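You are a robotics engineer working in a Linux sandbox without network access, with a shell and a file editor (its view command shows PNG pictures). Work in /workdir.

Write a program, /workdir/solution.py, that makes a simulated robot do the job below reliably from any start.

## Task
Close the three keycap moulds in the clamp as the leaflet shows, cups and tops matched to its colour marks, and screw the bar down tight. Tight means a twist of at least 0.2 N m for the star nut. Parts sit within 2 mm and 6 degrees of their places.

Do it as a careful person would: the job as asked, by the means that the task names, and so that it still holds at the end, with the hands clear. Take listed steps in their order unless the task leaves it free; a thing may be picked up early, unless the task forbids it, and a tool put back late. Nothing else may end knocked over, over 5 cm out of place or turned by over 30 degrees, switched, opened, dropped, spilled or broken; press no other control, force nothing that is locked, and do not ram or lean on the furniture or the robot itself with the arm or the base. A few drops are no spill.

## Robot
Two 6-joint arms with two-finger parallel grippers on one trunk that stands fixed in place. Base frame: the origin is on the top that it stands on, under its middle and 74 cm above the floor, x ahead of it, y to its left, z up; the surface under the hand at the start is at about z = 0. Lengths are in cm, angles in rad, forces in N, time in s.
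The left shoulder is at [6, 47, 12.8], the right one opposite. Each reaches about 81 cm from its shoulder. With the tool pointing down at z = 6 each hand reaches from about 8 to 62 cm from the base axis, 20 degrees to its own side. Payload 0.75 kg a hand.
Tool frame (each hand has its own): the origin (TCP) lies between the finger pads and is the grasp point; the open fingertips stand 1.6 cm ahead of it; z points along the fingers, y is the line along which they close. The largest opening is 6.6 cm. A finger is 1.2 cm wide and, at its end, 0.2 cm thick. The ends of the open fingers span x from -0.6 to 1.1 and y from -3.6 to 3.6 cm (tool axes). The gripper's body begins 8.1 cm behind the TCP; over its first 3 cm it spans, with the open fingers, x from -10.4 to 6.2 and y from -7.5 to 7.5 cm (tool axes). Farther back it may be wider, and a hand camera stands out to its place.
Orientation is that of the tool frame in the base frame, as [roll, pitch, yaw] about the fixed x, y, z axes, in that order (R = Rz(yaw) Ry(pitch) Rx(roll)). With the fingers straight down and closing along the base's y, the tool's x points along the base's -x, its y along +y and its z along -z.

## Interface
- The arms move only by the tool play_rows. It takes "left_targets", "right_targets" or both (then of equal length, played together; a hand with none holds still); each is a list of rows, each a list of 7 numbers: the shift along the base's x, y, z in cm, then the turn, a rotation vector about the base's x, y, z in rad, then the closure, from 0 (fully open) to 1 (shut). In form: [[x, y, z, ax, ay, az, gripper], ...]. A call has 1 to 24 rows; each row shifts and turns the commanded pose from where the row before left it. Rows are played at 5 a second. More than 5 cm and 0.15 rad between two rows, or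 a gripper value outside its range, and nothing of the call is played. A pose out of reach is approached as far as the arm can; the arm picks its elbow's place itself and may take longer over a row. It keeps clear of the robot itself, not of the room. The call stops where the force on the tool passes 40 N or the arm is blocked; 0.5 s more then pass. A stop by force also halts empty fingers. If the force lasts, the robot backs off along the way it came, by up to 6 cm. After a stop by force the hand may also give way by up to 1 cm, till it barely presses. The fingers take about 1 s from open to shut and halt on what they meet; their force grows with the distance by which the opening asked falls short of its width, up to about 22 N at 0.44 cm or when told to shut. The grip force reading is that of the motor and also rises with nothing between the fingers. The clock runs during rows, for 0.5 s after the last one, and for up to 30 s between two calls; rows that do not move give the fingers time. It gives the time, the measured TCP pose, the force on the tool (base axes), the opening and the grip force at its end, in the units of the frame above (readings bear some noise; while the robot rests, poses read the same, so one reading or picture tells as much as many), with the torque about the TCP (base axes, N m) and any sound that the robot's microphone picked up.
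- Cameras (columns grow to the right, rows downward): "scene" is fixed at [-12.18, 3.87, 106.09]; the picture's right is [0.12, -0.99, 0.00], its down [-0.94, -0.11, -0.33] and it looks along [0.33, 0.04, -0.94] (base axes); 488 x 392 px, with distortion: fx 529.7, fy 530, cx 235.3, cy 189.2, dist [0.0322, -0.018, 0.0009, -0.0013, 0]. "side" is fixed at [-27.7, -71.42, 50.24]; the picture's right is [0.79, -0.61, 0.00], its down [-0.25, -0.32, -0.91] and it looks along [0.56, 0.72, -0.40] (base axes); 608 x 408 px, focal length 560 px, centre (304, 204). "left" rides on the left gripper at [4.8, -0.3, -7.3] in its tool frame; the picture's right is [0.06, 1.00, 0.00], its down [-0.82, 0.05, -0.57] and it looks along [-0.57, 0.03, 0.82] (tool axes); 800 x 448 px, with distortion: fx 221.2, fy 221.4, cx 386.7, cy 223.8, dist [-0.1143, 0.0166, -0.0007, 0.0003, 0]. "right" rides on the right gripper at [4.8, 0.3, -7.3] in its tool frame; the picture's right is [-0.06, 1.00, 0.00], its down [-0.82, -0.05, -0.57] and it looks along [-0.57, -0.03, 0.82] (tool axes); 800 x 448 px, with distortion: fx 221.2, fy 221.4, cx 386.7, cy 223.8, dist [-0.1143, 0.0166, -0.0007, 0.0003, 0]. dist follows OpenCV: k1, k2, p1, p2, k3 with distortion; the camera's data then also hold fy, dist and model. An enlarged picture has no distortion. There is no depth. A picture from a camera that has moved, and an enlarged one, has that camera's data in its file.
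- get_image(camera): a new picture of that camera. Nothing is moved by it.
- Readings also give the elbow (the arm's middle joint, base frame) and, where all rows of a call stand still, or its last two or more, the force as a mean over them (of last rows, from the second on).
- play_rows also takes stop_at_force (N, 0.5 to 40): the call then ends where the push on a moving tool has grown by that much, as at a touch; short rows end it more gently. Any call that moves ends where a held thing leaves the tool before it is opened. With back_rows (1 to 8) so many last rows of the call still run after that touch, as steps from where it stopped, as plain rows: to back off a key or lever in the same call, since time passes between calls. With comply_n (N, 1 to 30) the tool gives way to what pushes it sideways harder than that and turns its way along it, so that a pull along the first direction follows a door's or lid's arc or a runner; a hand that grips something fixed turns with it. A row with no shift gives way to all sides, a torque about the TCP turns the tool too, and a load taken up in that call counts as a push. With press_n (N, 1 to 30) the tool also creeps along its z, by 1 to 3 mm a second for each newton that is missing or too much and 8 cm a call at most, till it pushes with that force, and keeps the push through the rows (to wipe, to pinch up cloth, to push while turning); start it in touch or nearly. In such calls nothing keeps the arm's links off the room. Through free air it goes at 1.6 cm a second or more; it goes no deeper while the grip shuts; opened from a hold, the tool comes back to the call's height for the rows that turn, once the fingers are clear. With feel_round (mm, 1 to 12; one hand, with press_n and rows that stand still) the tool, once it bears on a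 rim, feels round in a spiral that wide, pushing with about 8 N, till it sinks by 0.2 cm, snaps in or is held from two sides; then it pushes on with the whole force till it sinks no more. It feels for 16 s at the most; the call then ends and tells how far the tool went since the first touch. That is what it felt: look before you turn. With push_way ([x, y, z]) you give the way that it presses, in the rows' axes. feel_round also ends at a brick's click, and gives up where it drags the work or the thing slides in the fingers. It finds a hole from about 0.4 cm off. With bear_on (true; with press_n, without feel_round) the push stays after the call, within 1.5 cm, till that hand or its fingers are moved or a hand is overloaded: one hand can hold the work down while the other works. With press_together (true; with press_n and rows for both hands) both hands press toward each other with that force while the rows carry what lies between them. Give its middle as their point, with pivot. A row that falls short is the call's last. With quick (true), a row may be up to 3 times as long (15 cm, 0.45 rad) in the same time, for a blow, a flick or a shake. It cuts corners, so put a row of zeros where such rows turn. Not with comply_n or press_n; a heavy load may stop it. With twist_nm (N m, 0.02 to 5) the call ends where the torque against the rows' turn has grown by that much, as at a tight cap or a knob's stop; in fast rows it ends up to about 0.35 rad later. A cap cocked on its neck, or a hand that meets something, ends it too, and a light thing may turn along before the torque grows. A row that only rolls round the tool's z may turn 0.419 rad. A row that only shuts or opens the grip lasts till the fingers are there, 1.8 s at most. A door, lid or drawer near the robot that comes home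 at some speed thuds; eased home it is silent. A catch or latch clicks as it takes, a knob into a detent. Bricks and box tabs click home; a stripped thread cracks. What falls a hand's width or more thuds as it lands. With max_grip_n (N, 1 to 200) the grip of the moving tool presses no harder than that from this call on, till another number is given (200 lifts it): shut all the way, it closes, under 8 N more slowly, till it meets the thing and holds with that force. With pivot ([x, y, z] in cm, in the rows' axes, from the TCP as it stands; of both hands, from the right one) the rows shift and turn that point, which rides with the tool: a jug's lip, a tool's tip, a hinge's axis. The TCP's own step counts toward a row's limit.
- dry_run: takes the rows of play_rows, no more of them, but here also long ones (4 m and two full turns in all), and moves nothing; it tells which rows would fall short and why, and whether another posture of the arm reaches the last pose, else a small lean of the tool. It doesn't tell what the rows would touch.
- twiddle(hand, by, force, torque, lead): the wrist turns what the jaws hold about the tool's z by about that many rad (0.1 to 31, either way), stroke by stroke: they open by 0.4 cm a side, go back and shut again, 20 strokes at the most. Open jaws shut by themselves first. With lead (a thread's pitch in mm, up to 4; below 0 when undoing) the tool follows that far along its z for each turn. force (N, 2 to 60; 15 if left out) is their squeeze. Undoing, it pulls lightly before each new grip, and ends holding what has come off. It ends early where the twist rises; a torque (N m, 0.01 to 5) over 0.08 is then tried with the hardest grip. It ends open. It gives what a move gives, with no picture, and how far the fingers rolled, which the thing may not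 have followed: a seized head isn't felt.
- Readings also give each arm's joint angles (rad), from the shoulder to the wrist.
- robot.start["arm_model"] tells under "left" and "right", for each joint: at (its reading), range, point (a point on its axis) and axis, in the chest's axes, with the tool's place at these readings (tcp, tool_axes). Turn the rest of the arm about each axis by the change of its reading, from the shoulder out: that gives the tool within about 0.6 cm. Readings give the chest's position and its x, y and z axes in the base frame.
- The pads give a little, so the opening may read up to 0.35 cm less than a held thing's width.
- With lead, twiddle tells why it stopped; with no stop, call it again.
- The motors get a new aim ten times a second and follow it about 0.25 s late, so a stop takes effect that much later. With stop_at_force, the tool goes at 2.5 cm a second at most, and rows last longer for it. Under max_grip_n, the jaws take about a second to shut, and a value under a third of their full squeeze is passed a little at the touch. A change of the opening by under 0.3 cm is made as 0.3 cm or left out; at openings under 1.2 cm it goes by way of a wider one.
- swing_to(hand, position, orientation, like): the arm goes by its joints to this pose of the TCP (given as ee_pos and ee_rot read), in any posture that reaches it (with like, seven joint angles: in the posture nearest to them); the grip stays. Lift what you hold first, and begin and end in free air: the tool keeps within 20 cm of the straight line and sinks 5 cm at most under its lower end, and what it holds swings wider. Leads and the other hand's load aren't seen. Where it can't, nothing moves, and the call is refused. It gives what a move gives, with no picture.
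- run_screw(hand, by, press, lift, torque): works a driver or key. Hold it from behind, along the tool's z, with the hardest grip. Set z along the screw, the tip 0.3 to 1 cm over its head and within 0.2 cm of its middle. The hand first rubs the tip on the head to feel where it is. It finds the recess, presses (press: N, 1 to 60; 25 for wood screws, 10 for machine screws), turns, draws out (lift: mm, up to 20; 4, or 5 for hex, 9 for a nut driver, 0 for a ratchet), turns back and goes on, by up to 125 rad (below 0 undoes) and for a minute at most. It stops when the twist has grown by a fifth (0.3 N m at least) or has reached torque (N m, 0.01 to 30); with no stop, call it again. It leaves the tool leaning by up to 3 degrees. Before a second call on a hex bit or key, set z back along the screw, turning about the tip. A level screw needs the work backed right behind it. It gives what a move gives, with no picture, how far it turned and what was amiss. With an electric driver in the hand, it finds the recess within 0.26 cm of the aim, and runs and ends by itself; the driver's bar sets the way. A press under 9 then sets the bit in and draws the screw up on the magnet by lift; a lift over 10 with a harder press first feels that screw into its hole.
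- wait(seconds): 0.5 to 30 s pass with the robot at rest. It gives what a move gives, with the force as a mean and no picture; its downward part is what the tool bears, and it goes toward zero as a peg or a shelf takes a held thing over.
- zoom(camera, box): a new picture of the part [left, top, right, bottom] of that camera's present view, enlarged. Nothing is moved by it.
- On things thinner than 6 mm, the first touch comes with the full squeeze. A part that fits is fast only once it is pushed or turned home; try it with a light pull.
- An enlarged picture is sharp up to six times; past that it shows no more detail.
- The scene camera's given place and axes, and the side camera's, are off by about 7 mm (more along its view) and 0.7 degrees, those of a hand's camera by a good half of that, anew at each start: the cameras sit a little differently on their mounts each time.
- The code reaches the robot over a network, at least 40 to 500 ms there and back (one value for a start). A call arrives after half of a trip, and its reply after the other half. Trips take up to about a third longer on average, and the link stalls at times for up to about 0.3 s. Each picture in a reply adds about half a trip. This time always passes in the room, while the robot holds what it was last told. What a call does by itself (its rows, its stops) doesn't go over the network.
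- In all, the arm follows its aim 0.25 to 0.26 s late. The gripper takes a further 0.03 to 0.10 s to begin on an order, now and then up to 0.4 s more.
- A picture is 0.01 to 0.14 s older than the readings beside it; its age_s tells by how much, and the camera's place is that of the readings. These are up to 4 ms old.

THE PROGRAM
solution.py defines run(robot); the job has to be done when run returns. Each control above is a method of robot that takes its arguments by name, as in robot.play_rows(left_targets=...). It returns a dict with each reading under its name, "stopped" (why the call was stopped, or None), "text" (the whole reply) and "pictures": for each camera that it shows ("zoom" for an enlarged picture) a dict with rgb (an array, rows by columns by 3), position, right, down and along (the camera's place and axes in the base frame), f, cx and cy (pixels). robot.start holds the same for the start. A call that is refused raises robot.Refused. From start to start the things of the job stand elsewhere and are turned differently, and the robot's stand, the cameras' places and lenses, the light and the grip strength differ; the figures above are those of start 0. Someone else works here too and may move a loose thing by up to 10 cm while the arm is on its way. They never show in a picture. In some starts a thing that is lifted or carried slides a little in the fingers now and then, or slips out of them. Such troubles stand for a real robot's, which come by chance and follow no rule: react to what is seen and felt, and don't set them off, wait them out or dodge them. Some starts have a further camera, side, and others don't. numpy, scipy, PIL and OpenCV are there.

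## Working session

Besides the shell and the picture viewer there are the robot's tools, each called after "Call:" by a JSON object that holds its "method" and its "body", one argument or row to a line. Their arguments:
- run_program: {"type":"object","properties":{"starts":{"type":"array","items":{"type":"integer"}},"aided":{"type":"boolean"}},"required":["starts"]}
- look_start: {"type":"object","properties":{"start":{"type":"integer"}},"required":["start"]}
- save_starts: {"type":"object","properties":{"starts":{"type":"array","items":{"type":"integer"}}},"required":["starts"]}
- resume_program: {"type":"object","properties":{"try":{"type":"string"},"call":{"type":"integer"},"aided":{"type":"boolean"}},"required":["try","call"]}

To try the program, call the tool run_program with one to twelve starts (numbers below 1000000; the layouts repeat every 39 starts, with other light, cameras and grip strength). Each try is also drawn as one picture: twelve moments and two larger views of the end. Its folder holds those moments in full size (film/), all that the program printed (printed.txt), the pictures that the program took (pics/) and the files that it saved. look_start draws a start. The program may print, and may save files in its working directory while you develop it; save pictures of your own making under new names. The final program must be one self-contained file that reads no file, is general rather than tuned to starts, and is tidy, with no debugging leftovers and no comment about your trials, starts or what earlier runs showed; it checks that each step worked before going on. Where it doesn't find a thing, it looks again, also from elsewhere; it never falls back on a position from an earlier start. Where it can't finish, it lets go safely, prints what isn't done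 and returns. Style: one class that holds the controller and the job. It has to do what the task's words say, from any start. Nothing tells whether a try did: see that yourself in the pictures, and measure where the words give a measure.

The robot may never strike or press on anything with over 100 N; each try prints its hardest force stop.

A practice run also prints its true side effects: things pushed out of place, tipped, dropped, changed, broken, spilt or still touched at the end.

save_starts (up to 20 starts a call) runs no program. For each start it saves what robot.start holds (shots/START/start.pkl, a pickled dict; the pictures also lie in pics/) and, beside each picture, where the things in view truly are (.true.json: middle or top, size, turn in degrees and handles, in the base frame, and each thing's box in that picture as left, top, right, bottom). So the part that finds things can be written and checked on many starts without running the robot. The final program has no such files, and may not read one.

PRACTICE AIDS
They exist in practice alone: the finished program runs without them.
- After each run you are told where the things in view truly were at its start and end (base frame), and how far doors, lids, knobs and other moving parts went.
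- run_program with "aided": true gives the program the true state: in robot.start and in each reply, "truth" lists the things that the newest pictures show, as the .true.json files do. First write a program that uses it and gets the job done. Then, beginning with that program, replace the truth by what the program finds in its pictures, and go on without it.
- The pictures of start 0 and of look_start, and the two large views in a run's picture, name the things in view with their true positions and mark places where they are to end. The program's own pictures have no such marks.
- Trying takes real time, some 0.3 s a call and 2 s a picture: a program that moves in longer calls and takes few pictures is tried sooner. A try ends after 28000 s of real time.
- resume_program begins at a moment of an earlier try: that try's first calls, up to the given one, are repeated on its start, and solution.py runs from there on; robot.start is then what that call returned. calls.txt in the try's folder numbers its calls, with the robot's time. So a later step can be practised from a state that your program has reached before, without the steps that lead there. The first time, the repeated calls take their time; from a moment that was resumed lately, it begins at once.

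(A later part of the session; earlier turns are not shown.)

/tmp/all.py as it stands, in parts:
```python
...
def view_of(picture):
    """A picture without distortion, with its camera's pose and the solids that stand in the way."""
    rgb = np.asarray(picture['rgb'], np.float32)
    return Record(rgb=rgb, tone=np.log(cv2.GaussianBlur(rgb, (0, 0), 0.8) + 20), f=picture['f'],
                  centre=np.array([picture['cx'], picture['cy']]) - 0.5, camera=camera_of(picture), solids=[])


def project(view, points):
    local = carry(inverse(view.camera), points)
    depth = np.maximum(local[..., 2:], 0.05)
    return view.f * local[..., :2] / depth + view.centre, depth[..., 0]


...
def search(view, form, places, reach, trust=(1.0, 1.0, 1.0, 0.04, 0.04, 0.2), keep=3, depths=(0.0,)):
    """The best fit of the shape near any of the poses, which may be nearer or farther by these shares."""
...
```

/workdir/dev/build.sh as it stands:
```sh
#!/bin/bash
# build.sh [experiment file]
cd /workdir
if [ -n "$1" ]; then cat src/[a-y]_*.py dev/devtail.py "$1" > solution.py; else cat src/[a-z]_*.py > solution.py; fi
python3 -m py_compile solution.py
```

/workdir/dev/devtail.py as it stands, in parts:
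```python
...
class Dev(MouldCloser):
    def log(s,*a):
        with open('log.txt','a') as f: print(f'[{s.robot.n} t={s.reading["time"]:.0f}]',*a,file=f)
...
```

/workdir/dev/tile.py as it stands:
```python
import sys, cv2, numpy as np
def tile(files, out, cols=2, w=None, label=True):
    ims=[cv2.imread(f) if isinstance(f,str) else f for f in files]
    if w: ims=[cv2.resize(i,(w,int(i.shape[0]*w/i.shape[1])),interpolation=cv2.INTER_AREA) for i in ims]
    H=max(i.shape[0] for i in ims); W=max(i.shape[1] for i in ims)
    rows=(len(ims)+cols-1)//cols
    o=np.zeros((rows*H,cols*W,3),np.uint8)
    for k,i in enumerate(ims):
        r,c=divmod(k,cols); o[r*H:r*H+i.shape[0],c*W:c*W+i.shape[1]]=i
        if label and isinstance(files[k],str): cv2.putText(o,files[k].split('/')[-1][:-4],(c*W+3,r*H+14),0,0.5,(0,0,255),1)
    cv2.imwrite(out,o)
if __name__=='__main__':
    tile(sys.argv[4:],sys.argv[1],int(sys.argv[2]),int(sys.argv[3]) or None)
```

```bash
cd /workdir && cat > dev/s_sight.py <<'EOF'
import re,sys,glob,numpy as np
np.set_printoptions(precision=2,suppress=True,linewidth=200)
R={}
for f in sys.argv[1:]:
    prev=None; first=True; part=None
    for l in open(f+'/log.txt'):
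        if 'PLAN' in l: part=l.split()[3]; stage=0; seen=0
        if 'SCREW' in l: part='screw'; seen=0
        m=re.search(r'#\d+ (sight) (\w+) \[(.*?)\] q=([\d.]+) n=(\d+)',l)
        if m and part:
            v=np.array(m[3].split(),float); k=m[2]
            if k=='clamp': key=f'clamp/{part}/'+('first' if seen==0 else 'later'); seen+=1
            else: key=f'{k}/'+('first' if stage==0 else 'second'); stage+=1
            R.setdefault(key,[]).append([v[2],np.hypot(v[3],v[4]),float(m[4]),int(m[5])])
for k in sorted(R):
    a=np.array(R[k]); print(f'{k:22}',len(a),'z',np.percentile(a[:,0],[0,10,90,100]),'tilt',np.percentile(a[:,1],[50,90,100]),'q',np.percentile(a[:,2],[0,10,50]),'n',np.percentile(a[:,3],[0,50]))
EOF
python3 dev/s_sight.py runs/030_start*; grep -h -B0 "sight clamp" runs/030_start[12]/log.txt | head -3 | cut -c1-110; for s in 1 2; do sed -n '1,40p' runs/030_start$s/log.txt | grep "sight clamp" | cut -c1-100 | head -9; done
```

```text
bar/first              5 z [0.15 0.16 0.24 0.27] tilt [0.24 0.27 0.27] q [0.95 0.95 0.96] n [182. 196.]
bar/second             5 z [-0.07 -0.07 -0.03 -0.03] tilt [0.16 0.23 0.25] q [0.95 0.95 0.96] n [174. 184.]
clamp/bar/first        6 z [-0.29 -0.28  0.33  0.63] tilt [0.53 0.73 0.81] q [0.47 0.51 0.67] n [ 94.  141.5]
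clamp/bar/later        33 z [-0.71 -0.12  0.09  0.51] tilt [0.05 0.54 0.78] q [0.49 0.73 0.94] n [ 76. 176.]
clamp/core/first       12 z [-0.21 -0.14  0.03  0.3 ] tilt [0.34 0.71 1.37] q [0.63 0.71 0.84] n [114.  153.5]
clamp/core/later       24 z [-0.29 -0.05  0.05  0.12] tilt [0.14 0.25 0.59] q [0.76 0.84 0.89] n [118. 176.]
clamp/cup/first        15 z [-0.3  -0.23  0.    0.06] tilt [0.47 0.7  1.18] q [0.66 0.67 0.88] n [163. 233.]
clamp/cup/later        46 z [-0.05 -0.03  0.04  0.13] tilt [0.05 0.18 0.54] q [0.5  0.56 0.84] n [144.  212.5]
clamp/nut/first        8 z [-2.78 -2.    0.24  0.32] tilt [0.6  1.17 1.69] q [0.55 0.66 0.85] n [148.  183.5]
clamp/nut/later        28 z [-1.25 -0.05  0.32  0.4 ] tilt [0.1  0.38 0.75] q [0.33 0.37 0.81] n [100. 193.]
clamp/screw/first      8 z [-0.44 -0.15  0.04  0.08] tilt [0.46 1.95 2.52] q [0.79 0.8  0.96] n [75. 88.]
clamp/screw/later      47 z [-0.4  -0.02  0.05  0.34] tilt [0.09 0.41 0.52] q [0.23 0.82 0.93] n [ 62. 126.]
clamp/top/first        12 z [0.03 0.03 0.28 0.42] tilt [0.57 0.63 1.09] q [0.64 0.74 0.82] n [ 78. 115.]
clamp/top/later        25 z [-0.46 -0.04  0.02  0.03] tilt [0.09 0.18 0.37] q [0.56 0.77 0.88] n [ 54. 130.]
core/first             15 z [-0.58 -0.13  0.29  0.75] tilt [0.43 1.28 1.56] q [0.73 0.79 0.83] n [213. 240.]
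core/second            15 z [-0.08 -0.07 -0.01  0.02] tilt [0.3  0.47 0.96] q [0.77 0.81 0.84] n [180. 243.]
cup/first              16 z [-0.13 -0.01  0.19  0.22] tilt [0.37 1.69 2.57] q [0.76 0.77 0.8 ] n [553. 560.]
cup/second             16 z [-0.06 -0.03  0.02  0.03] tilt [0.17 0.37 0.59] q [0.77 0.77 0.78] n [553. 582.]
nut/first              9 z [-0.31 -0.26 -0.01  0.05] tilt [0.37 0.43 0.58] q [0.77 0.78 0.81] n [198. 200.]
nut/second             9 z [0.03 0.03 0.1  0.14] tilt [0.39 0.76 0.85] q [0.78 0.79 0.8 ] n [188. 196.]
top/first              14 z [-0.19 -0.17 -0.    0.01] tilt [0.48 1.16 2.  ] q [0.85 0.87 0.9 ] n [260. 272.]
top/second             14 z [-0.02 -0.02  0.06  0.07] tilt [0.25 0.54 0.82] q [0.82 0.83 0.86] n [259. 278.]
[18 t=26] #2 sight clamp [27.77  6.36  0.04  0.96 -1.67 75.62] q=0.56 n=1070 [0.28 0.15 0.56 0.52 0.55 0.17] [
--
[33 t=43] #4 sight clamp [27.79  6.36 -0.03  1.14 -1.71 75.67] q=0.56 n=1055 [0.28 0.15 0.57 0.51 0.54 0.17] [
[18 t=26] #2 sight clamp [27.77  6.36  0.04  0.96 -1.67 75.62] q=0.56 n=1070 [0.28 0.15 0.56 0.52 0.
[33 t=43] #4 sight clamp [27.79  6.36 -0.03  1.14 -1.71 75.67] q=0.56 n=1055 [0.28 0.15 0.57 0.51 0.
[47 t=58] #6 sight clamp [27.77  6.38  0.    1.08 -1.61 75.63] q=0.56 n=1071 [0.28 0.15 0.58 0.53 0.
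[61 t=73] #8 sight clamp [27.65  6.34  0.16  0.09 -1.63 74.65] q=0.62 n=1060 [0.31 0.16 0.65 0.56 0.
[61 t=73] #9 sight clamp [27.57  6.42 -0.18 -0.62 -3.26 80.69] q=0.68 n=1080 [0.23 0.15 0.5  0.51 0.
[66 t=85] #10 sight clamp [24.83  4.56 -0.05  0.16  0.75 82.17] q=0.81 n=1280 [0.11 0.11 0.34 0.26 0
[66 t=85] #11 sight clamp [25.12  4.65  0.    0.02  0.02 80.71] q=0.80 n=1280 [0.11 0.11 0.34 0.26 0
[18 t=31] #2 sight clamp [24.75 -0.46 -0.24 -0.28 -0.32 84.7 ] q=0.77 n=1248 [0.15 0.12 0.36 0.31 0.
[18 t=31] #3 sight clamp [24.79 -0.29 -0.   -0.   -0.03 90.26] q=0.77 n=1248 [0.15 0.12 0.36 0.3  0.
[23 t=45] #4 sight clamp [24.69 -0.22 -0.09  0.89  1.23 95.64] q=0.57 n=1281 [0.19 0.14 0.4  0.37 0.
[37 t=64] #6 sight clamp [24.73 -0.19 -0.09  0.82  1.2  95.69] q=0.57 n=1281 [0.19 0.13 0.38 0.36 0.
[52 t=84] #8 sight clamp [24.73 -0.14 -0.09  0.96  0.81 95.71] q=0.58 n=1281 [0.19 0.14 0.4  0.35 0.
[67 t=105] #10 sight clamp [24.72 -0.19 -0.07  0.76  1.43 95.61] q=0.58 n=1281 [0.19 0.13 0.39 0.37 
[82 t=125] #12 sight clamp [24.49 -0.19  0.16  0.57 -1.72 96.2 ] q=0.59 n=1280 [0.18 0.13 0.45 0.35 
[97 t=146] #14 sight clamp [24.47 -0.19  0.19  0.26 -1.55 96.14] q=0.60 n=1280 [0.18 0.13 0.44 0.35 
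```

```bash
cd /workdir/runs && sed -n '/PLAN bar/,/SEATED bar/p' 030_start2/log.txt | grep -E "PLAN|hovering|sight clamp|hold|MISHAP" | sed -E 's/ +/ /g; s/ t=[0-9]+//; s/ n=([0-9]+) \[[^]]*\]/ n=\1/' | cut -c1-120 | head -30;  sed -n '/PLAN bar/,/SEATED bar/p' 030_start2/log.txt | grep -c hovering; sed -n '/PLAN bar/,/SEATED bar/p' 030_start3/log.txt | grep -E "PLAN|hovering|MISHAP|on clamp" | sed -E 's/ +/ /g' | cut -c1-100
```

```text
[569] PLAN bar 0.10073905007969185 ('right', 0, False)
[589] #124 hold bar [34.9 -7.19 2.49 1.5 2.44 88.3 ] q=0.83 n=249 [-1.6 -0.3 0.5 -2. 0.3 0. ]
[593] #125 hold bar [21.11 -0.07 8.59 1.53 0.81 89.83] q=0.84 n=251 [ 0.3 -0. 0.7 0.1 -0.5 0.1]
[593] #126 sight clamp [24.93 -0.14 0.03 0.15 0.08 90.24] q=0.47 n=183 [ 4.965 0.083 -0.066] [0. 0.]
[598] #127 hold bar [28.72 0.39 8.38 2.27 0.63 89.68] q=0.81 n=251 [-1.2 0.1 0.6 0.1 0.1 -0. ]
[598] #128 sight clamp [24.69 -0.41 0.11 -0.24 0.52 91.23] q=0.78 n=76 [ 5.205 -0.162 0.193] [0. 0.]
[602] #129 hold bar [24.74 -0.64 7.88 -0.92 -2.97 91.27] q=0.77 n=248 [ 3.7 -0.3 -0.8 2.7 -0.9 -0.1]
[602] #130 sight clamp [24.72 -0.33 -0.2 0.04 -0.01 91.16] q=0.95 n=186 [ 5.082 0.072 -0.069] [0. 0.]
[608] hovering 0 [ -0.2 -0.3 -28. -0. -0.1 0.1] [ 3.8 11.1 -2.4 -0.11 0. -0.03] -1.2
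[617] #131 hold bar [24.57 0.01 7.63 1.88 1.08 91.33] q=0.80 n=250 [-3.7 0.3 0.6 -2.3 0.1 -0.1]
[617] #132 sight clamp [24.72 -0.32 -0.02 0.02 0. 91.12] q=0.96 n=183 [ 4.967 0.096 -0.072] [0. 0.]
[624] hovering 0.2 [ 0.4 0.6 -29.3 0.2 -0.1 0.1] [-3.4 -8.7 -2.6 0.06 -0.07 0.02] -1.2
[633] #133 hold bar [24.72 -0.68 7.71 0.16 -1.18 90.74] q=0.84 n=250 [ 1.4 -0.1 -0.3 0.1 0.1 0.1]
[633] #134 sight clamp [24.72 -0.37 -0.05 -0.01 0.03 91.09] q=0.94 n=189 [ 5.008 0.079 -0.067] [0. 0.]
[636] hovering -0.2 [ 0.2 -0.6 -27.1 -0.1 -0.2 -0.1] [-3.6 -7.9 -2.3 0.07 0.06 0.05] -1.2
[642] #135 hold bar [24.72 -0.17 7.55 0.08 -0.57 90.95] q=0.83 n=250 [ 0.1 -0. -0.1 0.2 0.5 0.1]
[642] #136 sight clamp [24.76 -0.36 0. 0.01 0. 91.09] q=0.95 n=181 [ 5.035 0.079 -0.069] [0. 0.]
[643] hovering 0.4 [ -0.4 0.4 -29.6 -0. 0. 0.3] [ 2.9 10.1 -1.8 -0.06 -0.02 -0.06] -1.2
[652] #137 hold bar [24.76 -0.77 7.57 -0.11 -0.99 91.03] q=0.84 n=250 [ 0. -0. 0. 0.2 0.4 0.1]
[652] #138 sight clamp [24.77 -0.36 0.02 0. 0.01 91.07] q=0.94 n=189 [ 5.068 0.075 -0.07 ] [0. 0.]
[656] hovering -0.4 [ -0.4 -0.3 -27.5 -0.1 -0. -0. ] [-2.9 -8.9 -3.2 0.04 -0.09 -0.05] -1.2
[664] #139 hold bar [24.7 -0.27 7.7 -0.28 -2.19 91.13] q=0.82 n=247 [ 2.3 -0.1 -0.6 1.4 -0.3 -0.1]
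[664] #140 sight clamp [24.77 -0.33 -0.02 0.02 0. 91.09] q=0.96 n=179 [ 5.055 0.089 -0.07 ] [0. 0.]
[667] hovering 0.1 [ -0.3 -0.4 -28.7 -0.1 -0.1 -0.2] [-3.3 -8.3 -3. 0.05 -0.02 0.09] -1.2
[677] #141 hold bar [24.69 -0.34 7.67 0.91 0.83 90.95] q=0.81 n=249 [-2.4 -0. -0.1 -1.2 0.4 -0. ]
[677] #142 sight clamp [24.72 -0.33 0.01 0.02 0.01 91.1 ] q=0.96 n=183 [ 5.024 0.096 -0.081] [0. 0.]
[683] hovering -0.1 [ 0.3 -0.1 -29.9 -0.1 -0. 0. ] [ 2.6 4.9 -2.5 0.09 -0.01 -0.06] -1.2
[692] #143 hold bar [24.64 -0.32 7.95 1.81 -0.54 91.06] q=0.84 n=247 [ 2.3 0.3 0.1 -1.2 -0.4 0. ]
[692] #144 sight clamp [24.77 -0.33 -0.01 0.01 0.01 91.09] q=0.96 n=179 [ 5.14 0.084 -0.066] [0. 0.]
[702] hovering 0.3 [ -1.2 -0. -27.9 -0.1 0. -0.2] [ 3. 7.3 -1.7 0. 0.02 0.08] -1.2
12
[490 t=609] PLAN bar 0.9967814483977924 ('right', 0, False)
[528 t=652] hovering 0 [ 0. 0.1 -28.4 0.1 -0. 0.2] [ 0.9 0.4 0.6 -0.04 0.05 0.05] 0.8
[543 t=666] hovering 0.2 [ -0.2 -0.4 -28.4 -0. -0.2 0.2] [ 0.1 2.2 -2.9 0. -0.02 -0.03] 0.8
[553 t=675] hovering -0.2 [ -0.3 -0.2 -27.7 -0.3 0. -0.1] [-4.5 -7.9 -3.5 0.04 -0.07 0.06] 0.8
[565 t=686] hovering 0.4 [ -0.4 -0.4 -29.2 -0.2 0. -0.1] [ 3.7 9.7 -2.7 0.07 -0.09 -0.1 ] 0.8
[574 t=693] hovering -0.4 [ 0.2 0.1 -27. -0.1 -0.2 0.1] [-0.4 0.5 -6. -0.02 0. -0.06] 0.8
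[587 t=705] hovering 0.1 [ -0.2 0.5 -28.2 0. 0.2 -0. ] [ 4.1 8.6 -1.7 -0.07 0.07 -0.07] 0.8
[600 t=718] #127 on clamp bar [25.89 -2.7 5.26 0.05 -0.14 89.13] q=0.92 n=70 [0.78 5. 0.57 1.13 5.63
[600 t=718] PLAN bar 0.09830240033398602 ('right', 0, False)
[603 t=720] #129 on clamp bar [25.86 -2.7 5.22 -1.48 1.28 89.14] q=0.89 n=68 [0.82 5. 0.86 1.58 5.62
[606 t=724] #131 on clamp bar [25.85 -2.57 5.21 -0.23 0. 89.09] q=0.88 n=70 [0.76 5. 0.6 1. 5.62 0.1
[627 t=744] hovering 0 [ 0.2 -0.4 -29.1 0. 0.1 -0.1] [-4.6 -8. -2.8 0.02 0. 0. ] 1.0
[658 t=775] hovering 0.2 [ 0.8 -0.3 -29.6 0.2 -0.2 -0. ] [ 1.6 15.6 -2.2 0.41 -0.12 0.04] 1.0
[671 t=788] #140 on clamp bar [25.79 -3.59 4.75 -1.34 1.08 88.69] q=0.87 n=75 [0.84 5. 1.02 1.14 5.5
```

```bash
cd /workdir && ls runs/030_start2/pics | awk -F_ '$1>=586 && $1<=618' | grep png | tr '\n' ' '; rm -f dev/t.png; python3 dev/tile.py dev/t.png 2 800 runs/030_start2/ov/126*jpg runs/030_start2/ov/128*jpg runs/030_start2/ov/129*jpg runs/030_start2/ov/131*jpg
```

```text
589_zoom.png 603_zoom.png 
```

View /workdir/dev/t.png

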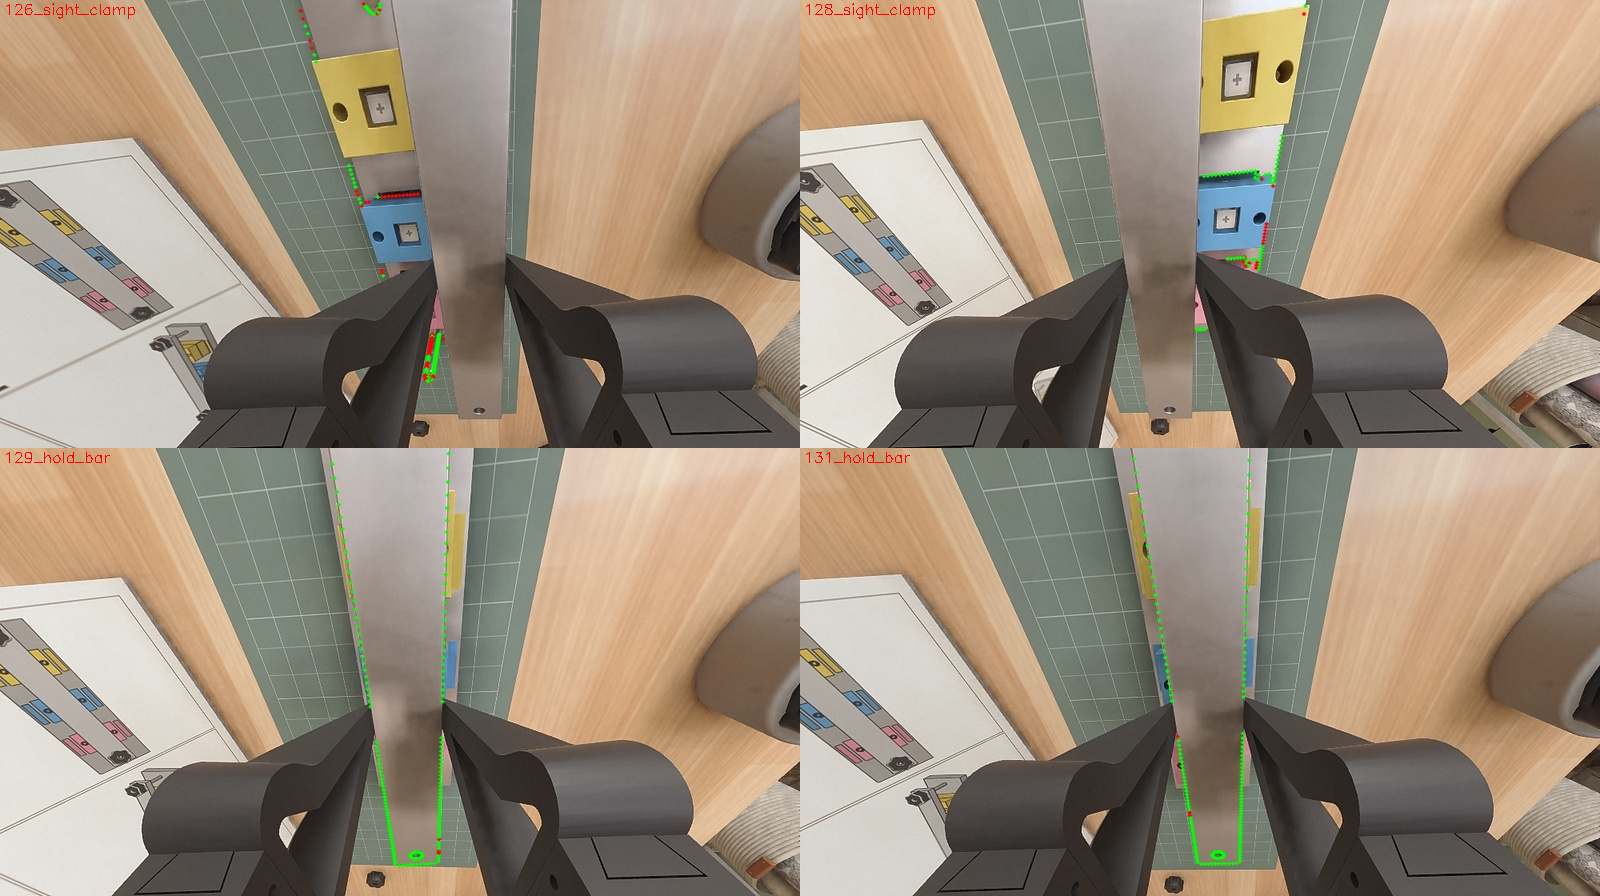

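```bash
cd /workdir/runs && sed -n '/^\[58[0-9]/,/^\[606/p' 030_start3/log.txt | sed -E 's/ +/ /g; s/ t=[0-9]+//; s/ n=([0-9]+) \[[^]]*\]/ n=\1/' | cut -c1-130; echo;  sed -n '/^\[608/,/^\[633/p' 030_start2/log.txt | grep -E "lower|hover" | sed -E 's/ +/ /g; s/ t=[0-9]+//'; cd ..; cat > dev/x13.py <<'EOF'
def run(robot):
    sc=view_of(robot.get_image(camera='scene')['pictures']['scene'])
    for k,y in enumerate((-8,8)):
        p=project(sc,np.array([25,y,5.]))[0]; h=np.array([488,392])/10
        z=robot.zoom(camera='scene',box=[*map(float,p-h),*map(float,p+h)])['pictures']['zoom']
        cv2.imwrite(f'z{k}.png',z['rgb'][...,::-1]); print(z['rgb'].shape,z['f'])
    cv2.imwrite('sc.png',sc.rgb.astype(np.uint8)[...,::-1])
EOF
dev/build.sh dev/x13.py
```

```text
[582] #124 hold bar [25.91 -2.69 7.75 0.15 -0.07 89.02] q=0.82 n=242 [ 0. -0. -0.2 -0.1 0.5 -0.1]
[582] #125 sight clamp [25.91 -3.1 -0.01 0.01 -0.01 88.69] q=0.93 n=148 [ 4.836 0.061 -0.086] [0. 0.]
[587] hovering 0.1 [ -0.2 0.5 -28.2 0. 0.2 -0. ] [ 4.1 8.6 -1.7 -0.07 0.07 -0.07] 0.8
[588] lower [ -0.2 0.4 -25.4 -0.1 0.2 -0.2] [-0.4 1.8 0.8 -0.08 -0.01 -0.04]
[589] lower [ 1.5 -0.2 -21.3 -0.3 0.2 0.1] [ 0. -0.3 -0.3 0.07 0. 0.09]
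[590] lower [ 0.5 -0.1 -19.1 -0.2 0. 0. ] [-2.6 -1.4 -0.9 -0.05 -0.01 -0.06]
[591] lower [ -0. 0. -16.2 -0.4 0.1 0.1] [ 1.6 4.7 1.3 -0.09 0.03 -0.07]
[592] lower [ -0.1 0. -13.3 -0.4 0.1 0. ] [-0.3 3. 0.9 -0.12 0.05 -0.09]
[593] lower [ 0.7 0. -9.7 -0.2 0.2 -0.2] [ 0.9 3.2 1.6 -0.09 0.09 -0.08]
[594] lower [ 0.3 -0.4 -5.5 -0.1 -0.1 -0.2] [-1. -0.1 1.1 0.06 -0.02 0.03]
[595] lower [ 0.1 -0.3 -4.9 -0.1 -0.2 -0.2] [-1.2 1.3 9.6 -0.25 0.03 0.03]
[600] #126 sight clamp [25.93 -3.09 0.03 0.11 -0.18 88.78] q=0.94 n=169 [ 5.049 0.053 -0.069] [0. 0.]
[600] #127 on clamp bar [25.89 -2.7 5.26 0.05 -0.14 89.13] q=0.92 n=70 REL [ 0.43 0.05 0.66 -0.06 -0.12 0.35]
[600] PLAN bar 0.09830240033398602 ('right', 0, False)
[603] #128 sight clamp [25.9 -3.1 -0.01 -0.04 -0.35 89.01] q=0.96 n=162 [ 5.114 0.056 -0.073] [0. 0.]
[603] #129 on clamp bar [25.86 -2.7 5.22 -1.48 1.28 89.14] q=0.89 n=68 REL [ 0.45 -0.01 0.62 -0.14 1.76 0.15]
[606] #130 sight clamp [25.88 -3.15 -0.03 -0.05 0. 88.78] q=0.95 n=157 [ 4.944 0.062 -0.076] [0. 0.]

[608] hovering 0 [ -0.2 -0.3 -28. -0. -0.1 0.1] [ 3.8 11.1 -2.4 -0.11 0. -0.03] -1.2
[609] lower [ -0.6 -0.3 -24.6 -0.1 0.1 0.2] [0.3 2.9 0.2 0.13 0.01 0.01]
[610] lower [ -0.6 -0.1 -24.1 -0. 0.2 0.1] [ 1.7 4.1 5.4 -0.09 -0.03 -0.08]
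[611] lower [ -0.8 -0.1 -24. -0. 0.2 0.1] [ 1.8 4. 9.8 -0.3 0.01 -0.07]
[624] hovering 0.2 [ 0.4 0.6 -29.3 0.2 -0.1 0.1] [-3.4 -8.7 -2.6 0.06 -0.07 0.02] -1.2
[625] lower [ -0. -0.2 -26.8 -0.2 -0.1 0.1] [-0.2 -2.2 -0.3 0.04 -0.03 0.04]
[626] lower [ -0.5 -0.1 -24.9 -0.2 -0.1 0.2] [-0.9 1.2 -0.2 -0.09 0. 0.04]
[627] lower [ -0.6 -0.1 -23.4 -0.1 0.3 0.2] [ 0. -0.9 3. -0.11 0.08 0.09]
[628] lower [ -0.7 -0.3 -23.3 -0.2 0.3 0.2] [-0.2 1. 10.3 -0.37 0.04 -0.09]
```

Call:
{"method": "resume_program", "body": {
  "try": "030_start2",
  "call": 608
}}

```text
start 2: the program ran to its end; ended at 892 s after 3 calls; force stops 0; side effects: cast bar is still touched; picture: runs/031_start2/film.png
truly, at the start (base frame, cm): mould clamp middle [25.0, 0.0, 3.5], turned -90.0 degrees; mould cup middle [16.7, 2.7, 1.4], turned 105.0 degrees; mould cup middle [26.9, 16.7, 1.4], turned -115.0 degrees; mould cup middle [34.5, 13.7, 1.4], turned 100.0 degrees; stem core middle [22.8, 33.4, 1.2], turned -81.0 degrees; stem core middle [28.3, -25.0, 1.2], turned -143.0 degrees; stem core middle [8.6, -12.5, 1.2], turned 39.0 degrees; mould top middle [17.4, -20.1, 0.8], turned -114.0 degrees; mould top middle [8.8, -3.4, 0.8], turned -171.0 degrees; mould top middle [17.6, 13.2, 0.8], turned 2.0 degrees; pressure bar middle [35.0, -7.0, 0.5], turned 88.0 degrees; star nut middle [31.7, 32.0, 0.7], turned 106.0 degrees; star nut middle [21.2, -26.9, 0.7], turned 98.0 degrees; mould leaflet middle [50.5, 15.6, 13.3], turned -84.0 degrees; volume knob middle [34.2, 45.1, 0.8], turned -90.0 degrees; pad keycap middle [29.4, 45.1, 0.6], turned -88.0 degrees
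truly, at the end (base frame, cm): mould clamp middle [25.0, 0.0, 3.5], turned -90.0 degrees; mould cup middle [25.0, 0.0, 2.2], turned 90.0 degrees; mould cup middle [25.0, -6.0, 2.2], turned 90.0 degrees; mould cup middle [25.0, 6.0, 2.2], turned 90.0 degrees; stem core middle [25.0, 6.0, 3.1], turned -90.0 degrees; stem core middle [25.0, -6.0, 3.1], turned -89.0 degrees; stem core middle [25.0, 0.0, 3.1], turned 89.0 degrees; mould top middle [25.0, -6.0, 3.8], turned -90.0 degrees; mould top middle [25.1, 6.0, 3.8], turned 90.0 degrees; mould top middle [25.0, 0.0, 3.8], turned -90.0 degrees; pressure bar middle [24.6, 0.3, 7.9], turned 90.0 degrees; star nut middle [31.7, 32.0, 0.7], turned 106.0 degrees; star nut middle [21.2, -26.9, 0.7], turned 98.0 degrees; pad switch middle [19.8, 54.7, 0.8], turned -91.0 degrees; pad switch middle [24.6, 54.7, 0.8], turned -84.0 degrees; pad switch middle [19.8, 59.5, 0.8], turned -96.0 degrees
(392, 488, 3) 2697.4
(392, 488, 3) 2694.6
```

```bash
cd /workdir && rm -f dev/t.png; python3 dev/tile.py dev/t.png 3 560 runs/031_start2/sc.png runs/031_start2/z1.png runs/031_start2/z0.png; sed -n '/^\[59[0-9]/,/^\[608/p' runs/030_start2/log.txt | sed -E 's/ +/ /g; s/ t=[0-9]+//' | cut -c1-150
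```

```text
[593] #125 hold bar [21.11 -0.07 8.59 1.53 0.81 89.83] q=0.84 n=251 [0.15 0.89 0.51 0.33 0.95 0.06] [ 0.3 -0. 0.7 0.1 -0.5 0.1]
[593] #126 sight clamp [24.93 -0.14 0.03 0.15 0.08 90.24] q=0.47 n=183 [0.72 0.78 1.14 1.4 1.1 0.41] [ 4.965 0.083 -0.066] [0. 0.]
[598] #127 hold bar [28.72 0.39 8.38 2.27 0.63 89.68] q=0.81 n=251 [0.15 0.83 0.51 0.36 0.96 0.07] [-1.2 0.1 0.6 0.1 0.1 -0. ]
[598] #128 sight clamp [24.69 -0.41 0.11 -0.24 0.52 91.23] q=0.78 n=76 [1.49 0.99 3.38 1.6 1.87 0.84] [ 5.205 -0.162 0.193] [0. 0.]
[602] #129 hold bar [24.74 -0.64 7.88 -0.92 -2.97 91.27] q=0.77 n=248 [0.22 0.97 0.49 0.37 1.58 0.07] [ 3.7 -0.3 -0.8 2.7 -0.9 -0.1]
[602] #130 sight clamp [24.72 -0.33 -0.2 0.04 -0.01 91.16] q=0.95 n=186 [0.17 0.75 0.59 0.33 0.4 0.15] [ 5.082 0.072 -0.069] [0. 0.]
[608] hovering 0 [ -0.2 -0.3 -28. -0. -0.1 0.1] [ 3.8 11.1 -2.4 -0.11 0. -0.03] -1.2
```

View /workdir/dev/t.png

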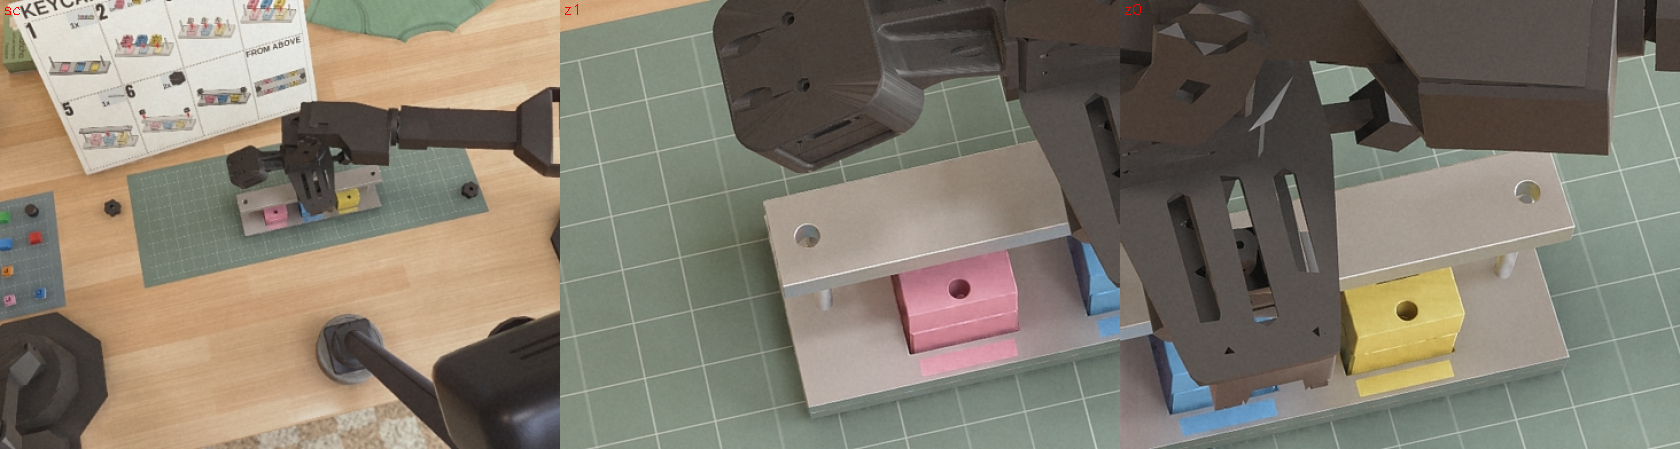

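```bash
cd /workdir && rm -f dev/t.png; python3 dev/tile.py dev/t.png 2 800 runs/030_start3/ov/126*jpg "runs/030_start3/ov/127_on clamp_bar.jpg"; sed -n '/^\[606/,/^\[671/p' runs/030_start3/log.txt | grep -E "grip|hold|gap" | sed -E 's/ +/ /g; s/ t=[0-9]+//' | cut -c1-150 | head -5;  sed -n '/^\[66[0-9]/,/^\[671/p' runs/030_start3/log.txt | sed -E 's/ +/ /g; s/ t=[0-9]+//' | cut -c1-150 | tail -7
```

```text
[611] at grip [ 0.6 0.6 -0.7 -0.2 -0.2 0.2] [ 0.2 1.1 2.4 -0.1 0.05 -0.08]
[612] gap 2.95 32.9
[615] #132 hold bar [25.71 -3.36 7.7 -1.32 0.97 88.66] q=0.81 n=233 [0.14 0.8 0.48 0.34 0.86 0.07] [6.2 0.3 1.2 0.3 0.5 0.3]
[619] #133 hold bar [21.96 -3.53 8.7 -1.12 0.08 88.83] q=0.81 n=237 [0.14 0.85 0.43 0.31 0.86 0.06] [-2.2 -0. 0.8 -0.1 0.2 -0.1]
[624] #135 hold bar [25.87 -2.85 7.86 0.77 -0.88 88.52] q=0.80 n=237 [0.15 0.82 0.54 0.37 0.86 0.08] [ 0.2 0.2 0.3 0. -0.2 0.1]
[661] lower [ 0.7 -0.1 -17.3 -0. -0.2 0.1] [-0.2 11.3 1.9 -0.08 0. 0.12]
[662] lower [ 0.4 0.6 -14. -0. -0.2 0.1] [ 0.1 14.2 3.1 0. -0.02 0.02]
[663] lower [ -0.2 1.1 -10.8 0.1 -0.2 0.2] [-1.5 7.2 3.1 0.13 0.01 -0.01]
[664] lower [-0.2 0.9 -6.6 0.3 -0.2 0.2] [0.1 8.5 4.1 0.09 0.07 0. ]
[665] lower [-0.4 1.1 -3.1 0.5 -0.2 0.1] [-1.1 8.9 8. -0.01 0.12 -0.1 ]
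[666] lower [-0.4 1.1 -3.1 0.5 -0.2 0.1] [ 0. 9.6 10.6 -0.09 0.12 -0.08]
[671] #139 sight clamp [25.85 -3.49 -0.08 -0.2 0.06 88.88] q=0.89 n=170 [0.1 0.23 0.35 0.4 0.61 0.11] [ 5.054 0.053 -0.069] [0. 0.]
```

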